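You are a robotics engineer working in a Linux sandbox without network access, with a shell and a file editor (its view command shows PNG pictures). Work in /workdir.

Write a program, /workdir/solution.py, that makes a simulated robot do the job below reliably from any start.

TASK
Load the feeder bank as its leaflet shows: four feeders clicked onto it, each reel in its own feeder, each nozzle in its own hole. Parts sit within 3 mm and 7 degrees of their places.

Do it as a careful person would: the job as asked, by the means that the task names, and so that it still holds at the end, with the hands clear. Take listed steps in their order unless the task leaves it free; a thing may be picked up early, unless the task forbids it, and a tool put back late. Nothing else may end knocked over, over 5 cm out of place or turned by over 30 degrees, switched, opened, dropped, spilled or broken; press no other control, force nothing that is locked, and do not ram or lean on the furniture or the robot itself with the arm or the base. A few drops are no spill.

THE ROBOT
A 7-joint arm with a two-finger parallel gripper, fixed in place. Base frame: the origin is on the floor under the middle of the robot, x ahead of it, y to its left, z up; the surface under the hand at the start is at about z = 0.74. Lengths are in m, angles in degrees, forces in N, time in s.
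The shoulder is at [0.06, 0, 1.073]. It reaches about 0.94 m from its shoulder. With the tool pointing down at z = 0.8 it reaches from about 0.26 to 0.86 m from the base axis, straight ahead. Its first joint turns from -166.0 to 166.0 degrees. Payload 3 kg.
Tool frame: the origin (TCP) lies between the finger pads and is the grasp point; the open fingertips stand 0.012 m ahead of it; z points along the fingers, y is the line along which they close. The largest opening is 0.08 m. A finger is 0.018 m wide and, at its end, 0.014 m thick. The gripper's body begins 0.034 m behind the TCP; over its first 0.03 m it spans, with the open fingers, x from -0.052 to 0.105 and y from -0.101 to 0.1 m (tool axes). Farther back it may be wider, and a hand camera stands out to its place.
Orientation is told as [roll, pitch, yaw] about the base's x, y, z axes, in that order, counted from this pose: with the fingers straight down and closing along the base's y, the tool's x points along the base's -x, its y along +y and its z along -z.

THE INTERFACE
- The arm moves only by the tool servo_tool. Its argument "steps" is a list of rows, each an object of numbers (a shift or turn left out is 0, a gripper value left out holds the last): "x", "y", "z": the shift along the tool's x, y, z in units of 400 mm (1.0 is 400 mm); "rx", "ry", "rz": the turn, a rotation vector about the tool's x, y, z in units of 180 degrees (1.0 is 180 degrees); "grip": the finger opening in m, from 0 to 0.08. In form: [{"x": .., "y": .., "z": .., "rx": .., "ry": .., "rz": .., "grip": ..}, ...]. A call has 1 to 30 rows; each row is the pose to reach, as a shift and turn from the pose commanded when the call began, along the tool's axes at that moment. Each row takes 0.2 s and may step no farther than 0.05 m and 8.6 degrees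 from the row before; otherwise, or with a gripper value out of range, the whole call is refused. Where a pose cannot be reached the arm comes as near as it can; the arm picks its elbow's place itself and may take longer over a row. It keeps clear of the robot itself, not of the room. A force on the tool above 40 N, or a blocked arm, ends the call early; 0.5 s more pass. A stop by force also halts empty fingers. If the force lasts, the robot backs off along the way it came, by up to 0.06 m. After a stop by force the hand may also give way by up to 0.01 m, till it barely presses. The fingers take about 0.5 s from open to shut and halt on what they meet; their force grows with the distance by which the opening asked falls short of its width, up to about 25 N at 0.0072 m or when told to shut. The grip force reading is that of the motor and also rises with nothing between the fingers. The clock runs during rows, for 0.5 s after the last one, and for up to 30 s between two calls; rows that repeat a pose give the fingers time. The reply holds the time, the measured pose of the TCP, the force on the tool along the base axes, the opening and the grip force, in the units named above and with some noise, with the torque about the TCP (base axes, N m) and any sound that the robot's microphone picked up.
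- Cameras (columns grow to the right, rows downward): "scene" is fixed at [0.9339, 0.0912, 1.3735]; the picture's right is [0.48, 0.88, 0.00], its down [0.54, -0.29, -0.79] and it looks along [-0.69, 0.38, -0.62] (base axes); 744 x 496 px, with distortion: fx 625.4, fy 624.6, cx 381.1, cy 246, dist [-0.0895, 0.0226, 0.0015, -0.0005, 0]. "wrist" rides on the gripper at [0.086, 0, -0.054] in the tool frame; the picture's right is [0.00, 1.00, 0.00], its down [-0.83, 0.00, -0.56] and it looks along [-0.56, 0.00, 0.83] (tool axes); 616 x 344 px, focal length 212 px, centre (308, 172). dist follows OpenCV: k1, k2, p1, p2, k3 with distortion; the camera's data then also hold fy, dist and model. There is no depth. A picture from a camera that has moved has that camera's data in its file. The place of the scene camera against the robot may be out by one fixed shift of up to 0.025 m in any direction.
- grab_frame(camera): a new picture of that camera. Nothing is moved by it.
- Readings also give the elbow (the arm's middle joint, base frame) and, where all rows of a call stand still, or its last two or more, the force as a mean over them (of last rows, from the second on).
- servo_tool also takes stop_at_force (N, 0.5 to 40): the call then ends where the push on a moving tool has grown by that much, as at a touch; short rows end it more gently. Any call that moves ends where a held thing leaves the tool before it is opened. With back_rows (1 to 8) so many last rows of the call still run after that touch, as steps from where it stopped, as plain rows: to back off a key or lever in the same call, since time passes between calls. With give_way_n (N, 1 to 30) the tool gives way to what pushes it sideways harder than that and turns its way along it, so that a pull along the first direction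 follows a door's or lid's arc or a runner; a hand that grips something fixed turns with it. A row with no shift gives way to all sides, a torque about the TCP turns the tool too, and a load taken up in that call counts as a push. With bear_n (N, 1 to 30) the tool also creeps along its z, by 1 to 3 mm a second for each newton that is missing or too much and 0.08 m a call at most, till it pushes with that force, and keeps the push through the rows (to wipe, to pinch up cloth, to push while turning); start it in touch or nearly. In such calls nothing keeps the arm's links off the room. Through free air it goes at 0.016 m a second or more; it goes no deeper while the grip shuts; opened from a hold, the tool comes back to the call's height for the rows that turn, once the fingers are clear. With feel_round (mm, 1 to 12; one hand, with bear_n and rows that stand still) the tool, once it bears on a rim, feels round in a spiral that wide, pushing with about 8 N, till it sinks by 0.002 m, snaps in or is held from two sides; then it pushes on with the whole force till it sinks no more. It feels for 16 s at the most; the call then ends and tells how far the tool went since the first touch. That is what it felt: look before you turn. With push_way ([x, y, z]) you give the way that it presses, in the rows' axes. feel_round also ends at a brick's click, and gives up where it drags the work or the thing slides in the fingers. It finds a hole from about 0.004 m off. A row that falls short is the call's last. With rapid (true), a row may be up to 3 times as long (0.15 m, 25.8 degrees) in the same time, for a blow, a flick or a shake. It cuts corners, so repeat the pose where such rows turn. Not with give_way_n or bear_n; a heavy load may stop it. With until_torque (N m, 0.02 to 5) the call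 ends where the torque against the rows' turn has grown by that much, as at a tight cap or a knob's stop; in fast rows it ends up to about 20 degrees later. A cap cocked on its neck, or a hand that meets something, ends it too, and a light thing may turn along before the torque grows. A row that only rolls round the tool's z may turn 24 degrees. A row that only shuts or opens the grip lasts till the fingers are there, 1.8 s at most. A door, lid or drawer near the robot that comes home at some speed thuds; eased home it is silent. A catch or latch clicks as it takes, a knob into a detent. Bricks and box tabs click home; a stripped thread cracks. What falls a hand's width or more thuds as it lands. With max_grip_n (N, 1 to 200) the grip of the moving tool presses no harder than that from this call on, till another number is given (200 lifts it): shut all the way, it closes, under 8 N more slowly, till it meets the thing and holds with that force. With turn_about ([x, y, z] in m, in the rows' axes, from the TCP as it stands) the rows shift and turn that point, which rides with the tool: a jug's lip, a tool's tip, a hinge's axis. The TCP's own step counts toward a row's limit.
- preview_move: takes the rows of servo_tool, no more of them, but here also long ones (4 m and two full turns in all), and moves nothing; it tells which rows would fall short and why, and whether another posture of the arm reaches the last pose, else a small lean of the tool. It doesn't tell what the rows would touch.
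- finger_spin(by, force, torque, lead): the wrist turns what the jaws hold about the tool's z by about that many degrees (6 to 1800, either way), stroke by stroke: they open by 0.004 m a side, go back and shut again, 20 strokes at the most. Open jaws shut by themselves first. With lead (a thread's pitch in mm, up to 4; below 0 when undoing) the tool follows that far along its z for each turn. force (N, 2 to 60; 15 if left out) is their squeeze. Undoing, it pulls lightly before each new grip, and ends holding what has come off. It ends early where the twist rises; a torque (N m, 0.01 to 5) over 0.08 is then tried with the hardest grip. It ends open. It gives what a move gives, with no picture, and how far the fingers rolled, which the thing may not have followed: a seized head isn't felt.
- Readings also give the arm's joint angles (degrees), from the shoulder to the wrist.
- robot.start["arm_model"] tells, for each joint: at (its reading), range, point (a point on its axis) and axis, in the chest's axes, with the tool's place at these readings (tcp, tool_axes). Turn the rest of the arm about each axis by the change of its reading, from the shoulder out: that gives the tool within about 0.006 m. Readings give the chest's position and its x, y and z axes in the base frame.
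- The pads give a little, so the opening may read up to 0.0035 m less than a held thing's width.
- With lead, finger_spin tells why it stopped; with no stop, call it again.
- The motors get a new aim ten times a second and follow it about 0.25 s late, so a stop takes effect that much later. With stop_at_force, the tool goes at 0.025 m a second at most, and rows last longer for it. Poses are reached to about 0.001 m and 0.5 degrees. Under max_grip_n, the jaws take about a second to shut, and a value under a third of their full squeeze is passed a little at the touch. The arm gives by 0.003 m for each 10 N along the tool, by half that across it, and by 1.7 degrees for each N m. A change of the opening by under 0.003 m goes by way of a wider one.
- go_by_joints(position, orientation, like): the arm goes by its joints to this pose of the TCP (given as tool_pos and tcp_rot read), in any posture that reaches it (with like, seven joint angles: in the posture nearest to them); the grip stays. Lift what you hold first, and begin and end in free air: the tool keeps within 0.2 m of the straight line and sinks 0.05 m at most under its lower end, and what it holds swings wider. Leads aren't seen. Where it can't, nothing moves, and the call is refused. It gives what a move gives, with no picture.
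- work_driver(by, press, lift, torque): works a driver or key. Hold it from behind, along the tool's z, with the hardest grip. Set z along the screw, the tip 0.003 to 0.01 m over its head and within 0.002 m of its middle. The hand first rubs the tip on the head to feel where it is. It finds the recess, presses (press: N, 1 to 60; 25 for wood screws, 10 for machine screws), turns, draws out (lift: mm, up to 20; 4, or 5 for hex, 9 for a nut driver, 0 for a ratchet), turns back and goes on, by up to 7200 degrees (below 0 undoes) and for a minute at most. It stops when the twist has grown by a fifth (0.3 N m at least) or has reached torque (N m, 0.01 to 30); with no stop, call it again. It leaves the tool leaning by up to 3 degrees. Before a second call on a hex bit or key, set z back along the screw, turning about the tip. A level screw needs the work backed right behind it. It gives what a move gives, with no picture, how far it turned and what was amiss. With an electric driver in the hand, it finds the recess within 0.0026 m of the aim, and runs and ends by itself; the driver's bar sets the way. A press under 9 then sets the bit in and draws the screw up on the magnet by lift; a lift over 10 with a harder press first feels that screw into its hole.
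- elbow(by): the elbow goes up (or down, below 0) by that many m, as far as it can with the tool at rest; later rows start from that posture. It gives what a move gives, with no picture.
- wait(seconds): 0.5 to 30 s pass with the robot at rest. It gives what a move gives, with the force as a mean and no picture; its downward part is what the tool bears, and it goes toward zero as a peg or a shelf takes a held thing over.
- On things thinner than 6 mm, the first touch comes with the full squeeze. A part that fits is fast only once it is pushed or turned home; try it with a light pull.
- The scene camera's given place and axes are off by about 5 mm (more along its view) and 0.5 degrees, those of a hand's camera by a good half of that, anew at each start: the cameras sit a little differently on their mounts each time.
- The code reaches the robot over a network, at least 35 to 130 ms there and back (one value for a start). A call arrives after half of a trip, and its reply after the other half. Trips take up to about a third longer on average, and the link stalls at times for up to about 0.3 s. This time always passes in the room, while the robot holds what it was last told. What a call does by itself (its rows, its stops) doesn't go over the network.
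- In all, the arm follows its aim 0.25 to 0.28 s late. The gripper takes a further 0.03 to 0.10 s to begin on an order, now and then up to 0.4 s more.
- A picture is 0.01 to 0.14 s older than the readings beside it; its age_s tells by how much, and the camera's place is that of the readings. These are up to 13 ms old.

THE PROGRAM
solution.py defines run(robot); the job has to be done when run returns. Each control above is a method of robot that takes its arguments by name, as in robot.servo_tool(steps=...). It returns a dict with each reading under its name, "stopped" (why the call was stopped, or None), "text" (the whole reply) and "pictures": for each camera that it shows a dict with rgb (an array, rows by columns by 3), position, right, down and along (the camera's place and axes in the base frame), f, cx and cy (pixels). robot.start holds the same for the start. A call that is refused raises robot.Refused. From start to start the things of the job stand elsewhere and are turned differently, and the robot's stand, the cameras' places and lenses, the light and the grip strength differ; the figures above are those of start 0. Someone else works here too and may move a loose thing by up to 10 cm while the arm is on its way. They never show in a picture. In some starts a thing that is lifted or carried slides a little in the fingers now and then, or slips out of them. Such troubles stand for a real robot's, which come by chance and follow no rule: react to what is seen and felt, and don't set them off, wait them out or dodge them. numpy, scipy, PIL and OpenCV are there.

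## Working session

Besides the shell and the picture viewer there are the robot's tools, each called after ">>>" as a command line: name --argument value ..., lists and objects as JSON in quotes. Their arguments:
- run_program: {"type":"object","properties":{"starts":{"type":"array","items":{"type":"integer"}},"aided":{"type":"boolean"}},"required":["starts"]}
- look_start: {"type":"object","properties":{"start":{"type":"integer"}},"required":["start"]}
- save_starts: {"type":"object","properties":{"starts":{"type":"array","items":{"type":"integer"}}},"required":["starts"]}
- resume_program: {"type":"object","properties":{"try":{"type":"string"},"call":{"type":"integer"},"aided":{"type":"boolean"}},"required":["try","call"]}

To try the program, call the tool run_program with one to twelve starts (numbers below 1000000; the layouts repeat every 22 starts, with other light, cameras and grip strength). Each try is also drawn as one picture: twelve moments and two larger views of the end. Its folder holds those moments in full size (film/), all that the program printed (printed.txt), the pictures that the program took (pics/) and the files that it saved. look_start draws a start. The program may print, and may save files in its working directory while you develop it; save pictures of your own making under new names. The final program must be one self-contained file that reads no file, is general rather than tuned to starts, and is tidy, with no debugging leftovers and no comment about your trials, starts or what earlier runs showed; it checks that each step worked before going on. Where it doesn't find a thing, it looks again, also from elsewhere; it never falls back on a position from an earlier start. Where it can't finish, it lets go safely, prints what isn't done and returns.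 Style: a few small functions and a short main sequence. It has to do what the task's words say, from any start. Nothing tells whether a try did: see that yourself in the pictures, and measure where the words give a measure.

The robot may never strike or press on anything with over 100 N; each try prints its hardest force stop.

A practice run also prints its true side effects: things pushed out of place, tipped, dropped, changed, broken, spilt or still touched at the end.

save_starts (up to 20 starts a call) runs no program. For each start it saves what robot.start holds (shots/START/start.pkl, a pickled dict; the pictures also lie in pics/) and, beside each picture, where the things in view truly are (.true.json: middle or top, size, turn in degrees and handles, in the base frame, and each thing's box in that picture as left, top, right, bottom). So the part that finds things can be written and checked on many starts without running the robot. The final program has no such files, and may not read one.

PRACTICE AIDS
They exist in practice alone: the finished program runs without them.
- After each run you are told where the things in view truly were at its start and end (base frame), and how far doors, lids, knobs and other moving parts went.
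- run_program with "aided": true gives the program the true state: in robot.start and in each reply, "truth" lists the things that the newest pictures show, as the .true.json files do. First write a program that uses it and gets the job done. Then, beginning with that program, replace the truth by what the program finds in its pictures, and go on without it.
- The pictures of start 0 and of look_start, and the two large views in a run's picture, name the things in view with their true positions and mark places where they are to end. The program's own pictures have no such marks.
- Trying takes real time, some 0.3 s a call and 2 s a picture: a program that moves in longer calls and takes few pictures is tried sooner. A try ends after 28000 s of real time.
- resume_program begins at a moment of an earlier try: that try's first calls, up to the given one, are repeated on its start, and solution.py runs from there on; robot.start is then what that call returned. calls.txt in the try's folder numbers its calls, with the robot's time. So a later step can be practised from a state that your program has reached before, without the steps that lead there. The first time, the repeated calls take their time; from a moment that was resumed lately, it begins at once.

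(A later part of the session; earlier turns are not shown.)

>>> run_program --starts '[203,225,205,206,208,209,210,211,212,213,215]'

```text
start 203: the program ran to its end; ended at 691 s after 607 calls; force stops 0; side effects: none; picture: runs/076_start203/film.png
truly, at the start (base frame, m): feeder bank middle [0.461, 0.489, 0.751], turned -2.0 degrees; mini reel middle [0.666, 0.471, 0.793], turned -4.0 degrees; mini reel middle [0.598, 0.475, 0.793], turned -4.0 degrees; mini reel middle [0.7, 0.468, 0.793], turned -4.0 degrees; mini reel middle [0.632, 0.473, 0.793], turned -4.0 degrees; placer nozzle middle [0.556, 0.305, 0.756], turned -151.0 degrees; placer nozzle middle [0.766, 0.497, 0.756], turned 139.0 degrees; tape feeder middle [0.194, 0.306, 0.749], turned -56.0 degrees; tape feeder middle [0.265, 0.476, 0.772], turned 0.0 degrees; tape feeder middle [0.299, 0.476, 0.772], turned 0.0 degrees; tape feeder middle [0.333, 0.477, 0.772], turned 0.0 degrees
truly, at the end (base frame, m): feeder bank middle [0.461, 0.489, 0.751], turned -2.0 degrees; mini reel middle [0.408, 0.524, 0.824], turned -2.0 degrees; mini reel middle [0.444, 0.523, 0.824], turned -2.0 degrees; mini reel middle [0.48, 0.522, 0.824], turned -2.0 degrees; mini reel middle [0.515, 0.521, 0.824], turned -2.0 degrees; placer nozzle middle [0.434, 0.41, 0.768], turned 165.0 degrees; placer nozzle middle [0.483, 0.41, 0.768], turned -118.0 degrees; tape feeder middle [0.443, 0.503, 0.781], turned -2.0 degrees; tape feeder middle [0.515, 0.501, 0.781], turned -2.0 degrees; tape feeder middle [0.407, 0.504, 0.781], turned -2.0 degrees; tape feeder middle [0.479, 0.502, 0.781], turned -2.0 degrees; reel stand middle [0.647, 0.44, 0.751], turned -4.0 degrees
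Looking again: the feeder is not between the fingers.
The bank is loaded.

start 225: the program ran to its end; ended at 608 s after 568 calls; force stops 0; side effects: none; picture: runs/076_start225/film.png
truly, at the start (base frame, m): feeder bank middle [0.461, 0.489, 0.751], turned -2.0 degrees; mini reel middle [0.666, 0.471, 0.793], turned -4.0 degrees; mini reel middle [0.598, 0.475, 0.793], turned -4.0 degrees; mini reel middle [0.7, 0.468, 0.793], turned -4.0 degrees; mini reel middle [0.632, 0.473, 0.793], turned -4.0 degrees; placer nozzle middle [0.556, 0.305, 0.756], turned -151.0 degrees; placer nozzle middle [0.766, 0.497, 0.756], turned 139.0 degrees; tape feeder middle [0.194, 0.306, 0.749], turned -56.0 degrees; tape feeder middle [0.265, 0.476, 0.772], turned 0.0 degrees; tape feeder middle [0.299, 0.476, 0.772], turned 0.0 degrees; tape feeder middle [0.333, 0.477, 0.772], turned 0.0 degrees; feeder stand middle [0.282, 0.476, 0.746], turned 0.0 degrees; reel stand middle [0.647, 0.44, 0.751], turned -4.0 degrees; feeder bank leaflet middle [0.465, 0.699, 0.873], turned 0.0 degrees
truly, at the end (base frame, m): feeder bank middle [0.461, 0.489, 0.751], turned -2.0 degrees; mini reel middle [0.408, 0.524, 0.824], turned -2.0 degrees; mini reel middle [0.444, 0.523, 0.824], turned -2.0 degrees; mini reel middle [0.48, 0.522, 0.824], turned -2.0 degrees; mini reel middle [0.516, 0.521, 0.824], turned -2.0 degrees; placer nozzle middle [0.435, 0.411, 0.768], turned -17.0 degrees; placer nozzle middle [0.482, 0.41, 0.768], turned -117.0 degrees; tape feeder middle [0.443, 0.503, 0.781], turned -2.0 degrees; tape feeder middle [0.515, 0.501, 0.781], turned -2.0 degrees; tape feeder middle [0.407, 0.504, 0.781], turned -2.0 degrees; tape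 feeder middle [0.479, 0.502, 0.781], turned -2.0 degrees; reel stand middle [0.647, 0.44, 0.751], turned -4.0 degrees
The bank is loaded.

start 205: the program ran to its end; ended at 587 s after 522 calls; force stops 0; side effects: none; picture: runs/076_start205/film.png
truly, at the start (base frame, m): feeder bank middle [0.384, 0.494, 0.751], turned -38.0 degrees; mini reel middle [0.5, 0.292, 0.793], turned -51.0 degrees; mini reel middle [0.458, 0.345, 0.793], turned -51.0 degrees; mini reel middle [0.521, 0.265, 0.793], turned -51.0 degrees; mini reel middle [0.479, 0.318, 0.793], turned -51.0 degrees; placer nozzle middle [0.227, 0.463, 0.756], turned -125.0 degrees; placer nozzle middle [0.636, 0.358, 0.756], turned 59.0 degrees; tape feeder middle [0.24, 0.676, 0.772], turned -49.0 degrees; tape feeder middle [0.084, 0.57, 0.749], turned 165.0 degrees; tape feeder middle [0.285, 0.625, 0.772], turned -49.0 degrees; tape feeder middle [0.307, 0.599, 0.772], turned -49.0 degrees
truly, at the end (base frame, m): feeder bank middle [0.384, 0.493, 0.751], turned -38.0 degrees; mini reel middle [0.362, 0.553, 0.824], turned -38.0 degrees; mini reel middle [0.391, 0.531, 0.824], turned -38.0 degrees; mini reel middle [0.419, 0.508, 0.824], turned -38.0 degrees; mini reel middle [0.447, 0.487, 0.824], turned -38.0 degrees; placer nozzle middle [0.316, 0.446, 0.768], turned -47.0 degrees; placer nozzle middle [0.355, 0.416, 0.768], turned 51.0 degrees; tape feeder middle [0.406, 0.492, 0.781], turned -38.0 degrees; tape feeder middle [0.378, 0.514, 0.781], turned -38.0 degrees; tape feeder middle [0.435, 0.47, 0.781], turned -38.0 degrees; tape feeder middle [0.35, 0.537, 0.781], turned -38.0 degrees; feeder bank leaflet middle [0.54, 0.66, 0.873], turned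 -45.0 degrees; reel stand middle [0.465, 0.285, 0.751], turned -51.0 degrees; thumb nut middle [0.77, 0.086, 0.83], turned -45.0 degrees
The bank is loaded.

start 206: the program ran to its end; ended at 635 s after 571 calls; force stops 0; side effects: none; picture: runs/076_start206/film.png
truly, at the start (base frame, m): feeder bank middle [0.599, 0.017, 0.751], turned -36.0 degrees; mini reel middle [0.803, -0.094, 0.793], turned -16.0 degrees; mini reel middle [0.738, -0.075, 0.793], turned -16.0 degrees; mini reel middle [0.836, -0.103, 0.793], turned -16.0 degrees; mini reel middle [0.77, -0.085, 0.793], turned -16.0 degrees; placer nozzle middle [0.823, -0.238, 0.756], turned -63.0 degrees; placer nozzle middle [0.574, -0.146, 0.756], turned -38.0 degrees; tape feeder middle [0.464, 0.208, 0.772], turned -45.0 degrees; tape feeder middle [0.488, 0.184, 0.772], turned -45.0 degrees; tape feeder middle [0.399, 0.212, 0.749], turned -40.0 degrees; tape feeder middle [0.536, 0.136, 0.772], turned -45.0 degrees; reel stand middle [0.779, -0.119, 0.751], turned -16.0 degrees
truly, at the end (base frame, m): feeder bank middle [0.599, 0.016, 0.751], turned -36.0 degrees; mini reel middle [0.575, 0.075, 0.824], turned -36.0 degrees; mini reel middle [0.603, 0.054, 0.824], turned -36.0 degrees; mini reel middle [0.633, 0.033, 0.824], turned -36.0 degrees; mini reel middle [0.663, 0.012, 0.824], turned -36.0 degrees; placer nozzle middle [0.533, -0.033, 0.768], turned -51.0 degrees; placer nozzle middle [0.572, -0.061, 0.768], turned -44.0 degrees; tape feeder middle [0.563, 0.059, 0.781], turned -36.0 degrees; tape feeder middle [0.621, 0.016, 0.781], turned -36.0 degrees; tape feeder middle [0.65, -0.005, 0.781], turned -36.0 degrees; tape feeder middle [0.592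, 0.038, 0.781], turned -36.0 degrees; reel stand middle [0.779, -0.119, 0.751], turned -16.0 degrees
The bank is loaded.

start 208: the program ran to its end; ended at 514 s after 498 calls; force stops 0; side effects: none; picture: runs/076_start208/film.png
truly, at the start (base frame, m): feeder bank middle [0.352, 0.507, 0.751], turned -4.0 degrees; mini reel middle [0.56, 0.485, 0.793], turned -2.0 degrees; mini reel middle [0.492, 0.487, 0.793], turned -2.0 degrees; mini reel middle [0.593, 0.484, 0.793], turned -2.0 degrees; mini reel middle [0.526, 0.486, 0.793], turned -2.0 degrees; placer nozzle middle [0.485, 0.351, 0.756], turned 136.0 degrees; placer nozzle middle [0.464, 0.537, 0.756], turned 22.0 degrees; tape feeder middle [0.124, 0.535, 0.772], turned -1.0 degrees; tape feeder middle [0.158, 0.534, 0.772], turned -1.0 degrees; tape feeder middle [0.192, 0.533, 0.772], turned -1.0 degrees; tape feeder middle [0.226, 0.532, 0.772], turned -1.0 degrees; feeder stand middle [0.175, 0.534, 0.746], turned -1.0 degrees; feeder bank leaflet middle [0.306, 0.746, 0.873], turned -2.0 degrees
truly, at the end (base frame, m): feeder bank middle [0.352, 0.507, 0.751], turned -4.0 degrees; mini reel middle [0.301, 0.544, 0.824], turned -4.0 degrees; mini reel middle [0.337, 0.541, 0.824], turned -4.0 degrees; mini reel middle [0.372, 0.539, 0.824], turned -4.0 degrees; mini reel middle [0.408, 0.536, 0.824], turned -4.0 degrees; placer nozzle middle [0.322, 0.429, 0.768], turned 130.0 degrees; placer nozzle middle [0.37, 0.426, 0.768], turned -71.0 degrees; tape feeder middle [0.407, 0.516, 0.781], turned -4.0 degrees; tape feeder middle [0.299, 0.524, 0.781], turned -4.0 degrees; tape feeder middle [0.371, 0.518, 0.781], turned -4.0 degrees; tape feeder middle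 [0.335, 0.521, 0.781], turned -4.0 degrees; reel stand middle [0.542, 0.454, 0.751], turned -2.0 degrees; thumb nut middle [0.934, 0.505, 0.83], turned 0.0 degrees
The bank is loaded.

start 209: the program ran to its end; ended at 565 s after 521 calls; force stops 0; side effects: none; picture: runs/076_start209/film.png
truly, at the start (base frame, m): feeder bank middle [0.465, 0.457, 0.751], turned 0.0 degrees; mini reel middle [0.695, 0.459, 0.793], turned 10.0 degrees; mini reel middle [0.628, 0.447, 0.793], turned 10.0 degrees; mini reel middle [0.729, 0.465, 0.793], turned 10.0 degrees; mini reel middle [0.662, 0.453, 0.793], turned 10.0 degrees; placer nozzle middle [0.595, 0.466, 0.756], turned 89.0 degrees; placer nozzle middle [0.369, 0.338, 0.756], turned 170.0 degrees; tape feeder middle [0.231, 0.475, 0.772], turned 0.0 degrees; tape feeder middle [0.352, 0.297, 0.749], turned 1.0 degrees; tape feeder middle [0.299, 0.475, 0.772], turned 0.0 degrees; tape feeder middle [0.333, 0.475, 0.772], turned 0.0 degrees
truly, at the end (base frame, m): feeder bank middle [0.464, 0.457, 0.751], turned 0.0 degrees; mini reel middle [0.411, 0.49, 0.824], turned 0.0 degrees; mini reel middle [0.446, 0.49, 0.824], turned 0.0 degrees; mini reel middle [0.483, 0.49, 0.824], turned 0.0 degrees; mini reel middle [0.518, 0.49, 0.824], turned 0.0 degrees; placer nozzle middle [0.441, 0.378, 0.768], turned -3.0 degrees; placer nozzle middle [0.489, 0.378, 0.768], turned -120.0 degrees; tape feeder middle [0.482, 0.47, 0.781], turned 0.0 degrees; tape feeder middle [0.446, 0.47, 0.781], turned 0.0 degrees; tape feeder middle [0.518, 0.47, 0.781], turned 0.0 degrees; tape feeder middle [0.41, 0.47, 0.781], turned 0.0 degrees; reel stand middle [0.684, 0.426, 0.751], turned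 10.0 degrees
The bank is loaded.

start 210: the program ran to its end; ended at 484 s after 444 calls; force stops 0; side effects: none; picture: runs/076_start210/film.png
truly, at the start (base frame, m): feeder bank middle [0.466, 0.538, 0.751], turned 3.0 degrees; mini reel middle [0.656, 0.493, 0.793], turned 2.0 degrees; mini reel middle [0.588, 0.491, 0.793], turned 2.0 degrees; mini reel middle [0.69, 0.494, 0.793], turned 2.0 degrees; mini reel middle [0.622, 0.492, 0.793], turned 2.0 degrees; placer nozzle middle [0.749, 0.387, 0.756], turned -60.0 degrees; placer nozzle middle [0.737, 0.425, 0.756], turned 34.0 degrees; tape feeder middle [0.242, 0.535, 0.772], turned 1.0 degrees; tape feeder middle [0.276, 0.536, 0.772], turned 1.0 degrees; tape feeder middle [0.31, 0.537, 0.772], turned 1.0 degrees; tape feeder middle [0.344, 0.538, 0.772], turned 1.0 degrees
truly, at the end (base frame, m): feeder bank middle [0.465, 0.537, 0.751], turned 3.0 degrees; mini reel middle [0.41, 0.568, 0.824], turned 3.0 degrees; mini reel middle [0.446, 0.57, 0.824], turned 3.0 degrees; mini reel middle [0.482, 0.572, 0.824], turned 3.0 degrees; mini reel middle [0.518, 0.574, 0.824], turned 3.0 degrees; placer nozzle middle [0.446, 0.458, 0.768], turned -58.0 degrees; placer nozzle middle [0.494, 0.46, 0.768], turned 64.0 degrees; tape feeder middle [0.519, 0.553, 0.781], turned 3.0 degrees; tape feeder middle [0.411, 0.548, 0.781], turned 3.0 degrees; tape feeder middle [0.483, 0.551, 0.781], turned 3.0 degrees; tape feeder middle [0.447, 0.55, 0.781], turned 3.0 degrees; reel stand middle [0.64, 0.461, 0.751], turned 2.0 degrees; feeder bank leaflet middle [0.542, 0.748, 0.873], turned 0.0 degrees
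The bank is loaded.

start 211: the program ran to its end; ended at 569 s after 501 calls; force stops 0; side effects: none; picture: runs/076_start211/film.png
truly, at the start (base frame, m): feeder bank middle [0.369, 0.44, 0.751], turned -168.0 degrees; mini reel middle [0.587, 0.51, 0.793], turned 6.0 degrees; mini reel middle [0.519, 0.503, 0.793], turned 6.0 degrees; mini reel middle [0.621, 0.514, 0.793], turned 6.0 degrees; mini reel middle [0.553, 0.507, 0.793], turned 6.0 degrees; placer nozzle middle [0.696, 0.594, 0.756], turned -8.0 degrees; placer nozzle middle [0.382, 0.665, 0.756], turned -81.0 degrees; tape feeder middle [0.135, 0.5, 0.772], turned 1.0 degrees; tape feeder middle [0.169, 0.501, 0.772], turned 1.0 degrees; tape feeder middle [0.203, 0.501, 0.772], turned 1.0 degrees; tape feeder middle [0.237, 0.502, 0.772], turned 1.0 degrees; feeder stand middle [0.186, 0.501, 0.746], turned 1.0 degrees; reel stand middle [0.573, 0.478, 0.751], turned 6.0 degrees
truly, at the end (base frame, m): feeder bank middle [0.368, 0.44, 0.751], turned -169.0 degrees; mini reel middle [0.429, 0.414, 0.824], turned 11.0 degrees; mini reel middle [0.394, 0.408, 0.824], turned 12.0 degrees; mini reel middle [0.359, 0.4, 0.824], turned 12.0 degrees; mini reel middle [0.323, 0.393, 0.824], turned 12.0 degrees; placer nozzle middle [0.377, 0.522, 0.768], turned -102.0 degrees; placer nozzle middle [0.329, 0.512, 0.768], turned 82.0 degrees; tape feeder middle [0.389, 0.43, 0.781], turned -168.0 degrees; tape feeder middle [0.353, 0.423, 0.781], turned -168.0 degrees; tape feeder middle [0.318, 0.416, 0.781], turned -168.0 degrees; tape feeder middle [0.424, 0.438, 0.781], turned -169.0 degrees; reel stand middle [0.573, 0.478, 0.751], turned 6.0 degrees
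The bank is loaded.

start 212: the program ran to its end; ended at 476 s after 444 calls; force stops 0; side effects: none; picture: runs/076_start212/film.png
truly, at the start (base frame, m): feeder bank middle [0.329, 0.454, 0.751], turned -34.0 degrees; mini reel middle [0.565, 0.358, 0.793], turned -56.0 degrees; mini reel middle [0.527, 0.414, 0.793], turned -56.0 degrees; mini reel middle [0.584, 0.329, 0.793], turned -56.0 degrees; mini reel middle [0.546, 0.386, 0.793], turned -56.0 degrees; placer nozzle middle [0.351, 0.31, 0.756], turned -46.0 degrees; placer nozzle middle [0.613, 0.278, 0.756], turned 130.0 degrees; tape feeder middle [0.216, 0.671, 0.772], turned -45.0 degrees; tape feeder middle [0.24, 0.647, 0.772], turned -45.0 degrees; tape feeder middle [0.264, 0.623, 0.772], turned -45.0 degrees; tape feeder middle [0.288, 0.599, 0.772], turned -45.0 degrees; feeder stand middle [0.252, 0.635, 0.746], turned -45.0 degrees
truly, at the end (base frame, m): feeder bank middle [0.329, 0.454, 0.751], turned -34.0 degrees; mini reel middle [0.302, 0.511, 0.824], turned -34.0 degrees; mini reel middle [0.332, 0.491, 0.824], turned -34.0 degrees; mini reel middle [0.362, 0.471, 0.824], turned -33.0 degrees; mini reel middle [0.392, 0.452, 0.824], turned -34.0 degrees; placer nozzle middle [0.265, 0.401, 0.768], turned -49.0 degrees; placer nozzle middle [0.305, 0.374, 0.768], turned 95.0 degrees; tape feeder middle [0.381, 0.435, 0.781], turned -34.0 degrees; tape feeder middle [0.291, 0.494, 0.781], turned -34.0 degrees; tape feeder middle [0.351, 0.454, 0.781], turned -34.0 degrees; tape feeder middle [0.321, 0.474, 0.781], turned -34.0 degrees; reel stand middle [0.53, 0.354, 0.751], turned -56.0 degrees; feeder bank leaflet middle [0.54, 0.66, 0.873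], turned -45.0 degrees
The bank is loaded.

start 213: the program ran to its end; ended at 491 s after 473 calls; force stops 0; side effects: none; picture: runs/076_start213/film.png
truly, at the start (base frame, m): feeder bank middle [0.153, 0.629, 0.751], turned -55.0 degrees; mini reel middle [0.327, 0.518, 0.793], turned -45.0 degrees; mini reel middle [0.279, 0.566, 0.793], turned -45.0 degrees; mini reel middle [0.352, 0.494, 0.793], turned -45.0 degrees; mini reel middle [0.303, 0.542, 0.793], turned -45.0 degrees; placer nozzle middle [0.392, 0.45, 0.756], turned 17.0 degrees; placer nozzle middle [0.419, 0.505, 0.756], turned 105.0 degrees; tape feeder middle [0.005, 0.824, 0.772], turned -51.0 degrees; tape feeder middle [0.026, 0.797, 0.772], turned -51.0 degrees; tape feeder middle [0.048, 0.771, 0.772], turned -51.0 degrees; tape feeder middle [0.069, 0.744, 0.772], turned -51.0 degrees; reel stand middle [0.293, 0.508, 0.751], turned -45.0 degrees
truly, at the end (base frame, m): feeder bank middle [0.153, 0.629, 0.751], turned -55.0 degrees; mini reel middle [0.149, 0.692, 0.824], turned -55.0 degrees; mini reel middle [0.169, 0.663, 0.824], turned -55.0 degrees; mini reel middle [0.19, 0.633, 0.824], turned -55.0 degrees; mini reel middle [0.211, 0.604, 0.824], turned -55.0 degrees; placer nozzle middle [0.074, 0.604, 0.768], turned 51.0 degrees; placer nozzle middle [0.102, 0.564, 0.768], turned -175.0 degrees; tape feeder middle [0.194, 0.592, 0.781], turned -55.0 degrees; tape feeder middle [0.132, 0.681, 0.781], turned -55.0 degrees; tape feeder middle [0.174, 0.622, 0.781], turned -55.0 degrees; tape feeder middle [0.153, 0.651, 0.781], turned -55.0 degrees; feeder bank leaflet middle [0.309, 0.807, 0.873], turned -45.0 degrees; reel stand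 middle [0.293, 0.508, 0.751], turned -45.0 degrees
The bank is loaded.

start 215: the program ran to its end; ended at 526 s after 518 calls; force stops 0; side effects: none; picture: runs/076_start215/film.png
truly, at the start (base frame, m): feeder bank middle [0.361, 0.531, 0.751], turned -9.0 degrees; mini reel middle [0.589, 0.596, 0.793], turned -2.0 degrees; mini reel middle [0.521, 0.598, 0.793], turned -2.0 degrees; mini reel middle [0.623, 0.595, 0.793], turned -2.0 degrees; mini reel middle [0.555, 0.597, 0.793], turned -2.0 degrees; placer nozzle middle [0.335, 0.678, 0.756], turned 153.0 degrees; placer nozzle middle [0.686, 0.552, 0.756], turned 154.0 degrees; tape feeder middle [0.112, 0.601, 0.772], turned -2.0 degrees; tape feeder middle [0.146, 0.6, 0.772], turned -2.0 degrees; tape feeder middle [0.18, 0.599, 0.772], turned -2.0 degrees; tape feeder middle [0.214, 0.598, 0.772], turned -2.0 degrees; reel stand middle [0.571, 0.565, 0.751], turned -2.0 degrees
truly, at the end (base frame, m): feeder bank middle [0.36, 0.531, 0.751], turned -8.0 degrees; mini reel middle [0.312, 0.572, 0.824], turned -8.0 degrees; mini reel middle [0.348, 0.566, 0.824], turned -8.0 degrees; mini reel middle [0.384, 0.561, 0.824], turned -9.0 degrees; mini reel middle [0.419, 0.556, 0.824], turned -9.0 degrees; placer nozzle middle [0.325, 0.457, 0.768], turned -23.0 degrees; placer nozzle middle [0.372, 0.449, 0.768], turned 178.0 degrees; tape feeder middle [0.416, 0.536, 0.781], turned -9.0 degrees; tape feeder middle [0.309, 0.552, 0.781], turned -9.0 degrees; tape feeder middle [0.38, 0.541, 0.781], turned -9.0 degrees; tape feeder middle [0.344, 0.546, 0.781], turned -8.0 degrees; reel stand middle [0.571, 0.565, 0.751], turned -2.0 degrees; thumb nut middle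 [0.934, 0.555, 0.83], turned 0.0 degrees
The bank is loaded.
```

```bash
cd /workdir; ls -d runs/* | tail -12; cat endview.py
```

```text
runs/075_start218
runs/076_start203
runs/076_start205
runs/076_start206
runs/076_start208
runs/076_start209
runs/076_start210
runs/076_start211
runs/076_start212
runs/076_start213
runs/076_start215
runs/076_start225
import sys, glob, json, numpy as np, cv2
import solution as S
# top view of the bank at the end of each try, from the try's last wrist pictures
tiles=[]
for d in sorted(glob.glob('runs/%s_start*'%sys.argv[1])):
    ps=sorted(glob.glob(d+'/pics/*_wrist.png'),key=lambda p:int(p.split('/')[-1].split('_')[0]))[-6:]
    best=None
    for p in ps:
        im=cv2.imread(p); rgb=im[...,::-1]
        m=S.mat_colour(rgb)
        if m is None: continue
        ch=S.channels(rgb,m)
        s=np.minimum(np.minimum(cv2.blur(ch['blue'],(130,100)),cv2.blur(ch['red'],(130,100))),cv2.blur(ch['yellow'],(130,100)))
        s=cv2.GaussianBlur(s,(0,0),15)
        y,x=np.unravel_index(s.argmax(),s.shape)
        sc=-abs(x-308)+ (1000 if p==ps[1] else 0)
        if best is None or sc>best[0]: best=(sc,im,x,y)
    _,im,x,y=best
    t=cv2.resize(im[0:300,158:458],(480,480),interpolation=cv2.INTER_CUBIC)
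    cv2.putText(t,d.split('start')[1],(5,25),0,0.9,(0,255,255),2)
    tiles.append(t)
while len(tiles)%4: tiles.append(tiles[0]*0)
cv2.imwrite('v.png',np.vstack([np.hstack(tiles[i:i+4]) for i in range(0,len(tiles),4)]))
```

```bash
cd /workdir; python endview.py 076; cmp solution.py sol_076.py && echo same; cp -r dev dev_076; grep -nE "open\(|truth|imwrite|imread|pickle|np\.load|np\.save|print\(|#" solution.py; head -20 solution.py; cat runs/076_start*/printed.txt | sort | uniq -c
```

```text
same
278:# marks: convex parts, each with the channel that shows its outline; boxes: its bulk; rests: how it can lie on a level
335:# A feeder as it shows between the fingers: by marks that do not depend on what lies behind it, the small ones counted twice
341:# For a fallen part. blobs: channel, size, place on the part (mm), how many to try; angles: ranges of yaw, pitch and roll
1363:        print("A feeder was pressed home but not heard to click.")
1412:            print(f"Looking again: {trouble}.")
1416:    print("Not in place: " + ", ".join(undone) + "." if undone else "The bank is loaded.")
import contextlib
import copy
import dataclasses
import itertools
import re
import warnings
from collections import Counter, namedtuple

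import cv2
import numpy as np
from scipy import ndimage
from scipy.spatial.transform import Rotation

MM = 0.001
TABLE = 0.74


def shift(x=0.0, y=0.0, z=0.0):
    pose = np.eye(4)
    pose[:3, 3] = x, y, z
      1 Looking again: the feeder is not between the fingers.
     11 The bank is loaded.
```

View /workdir/v.png

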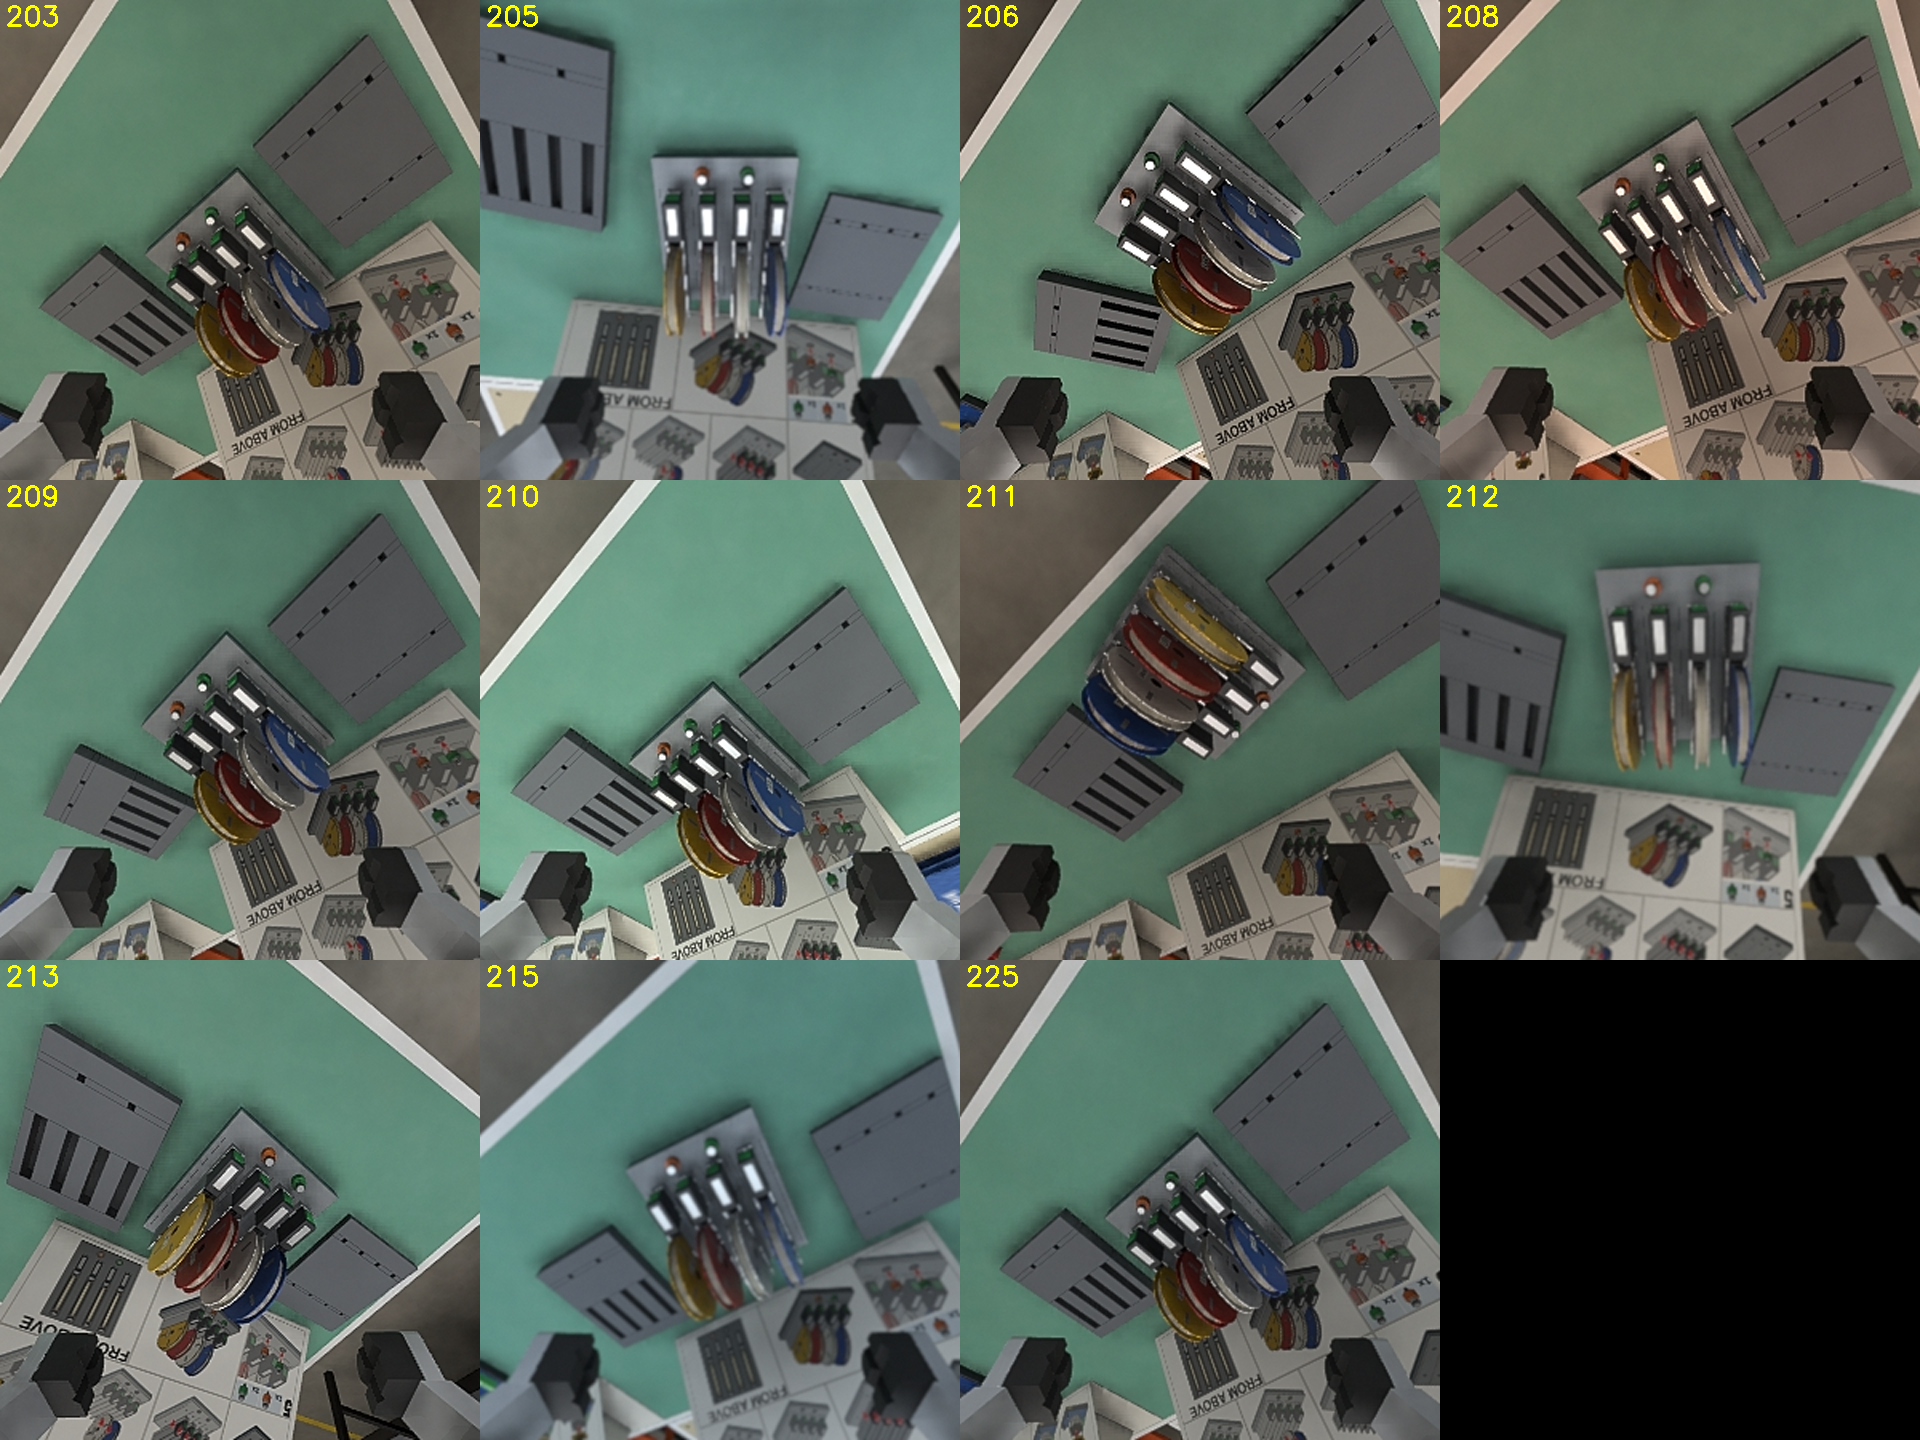

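View /workdir/runs/076_start203/film.png

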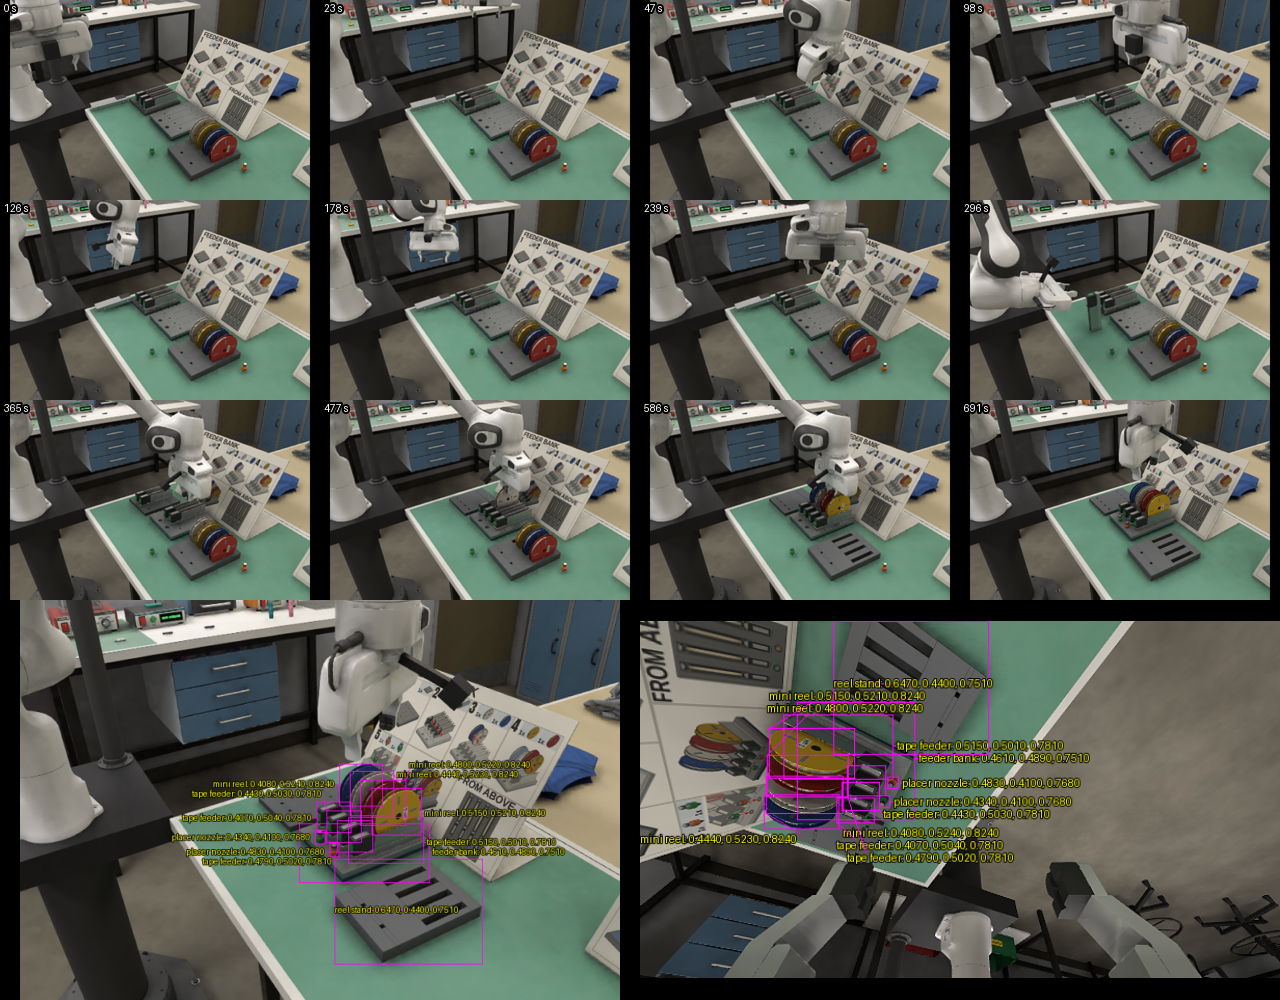

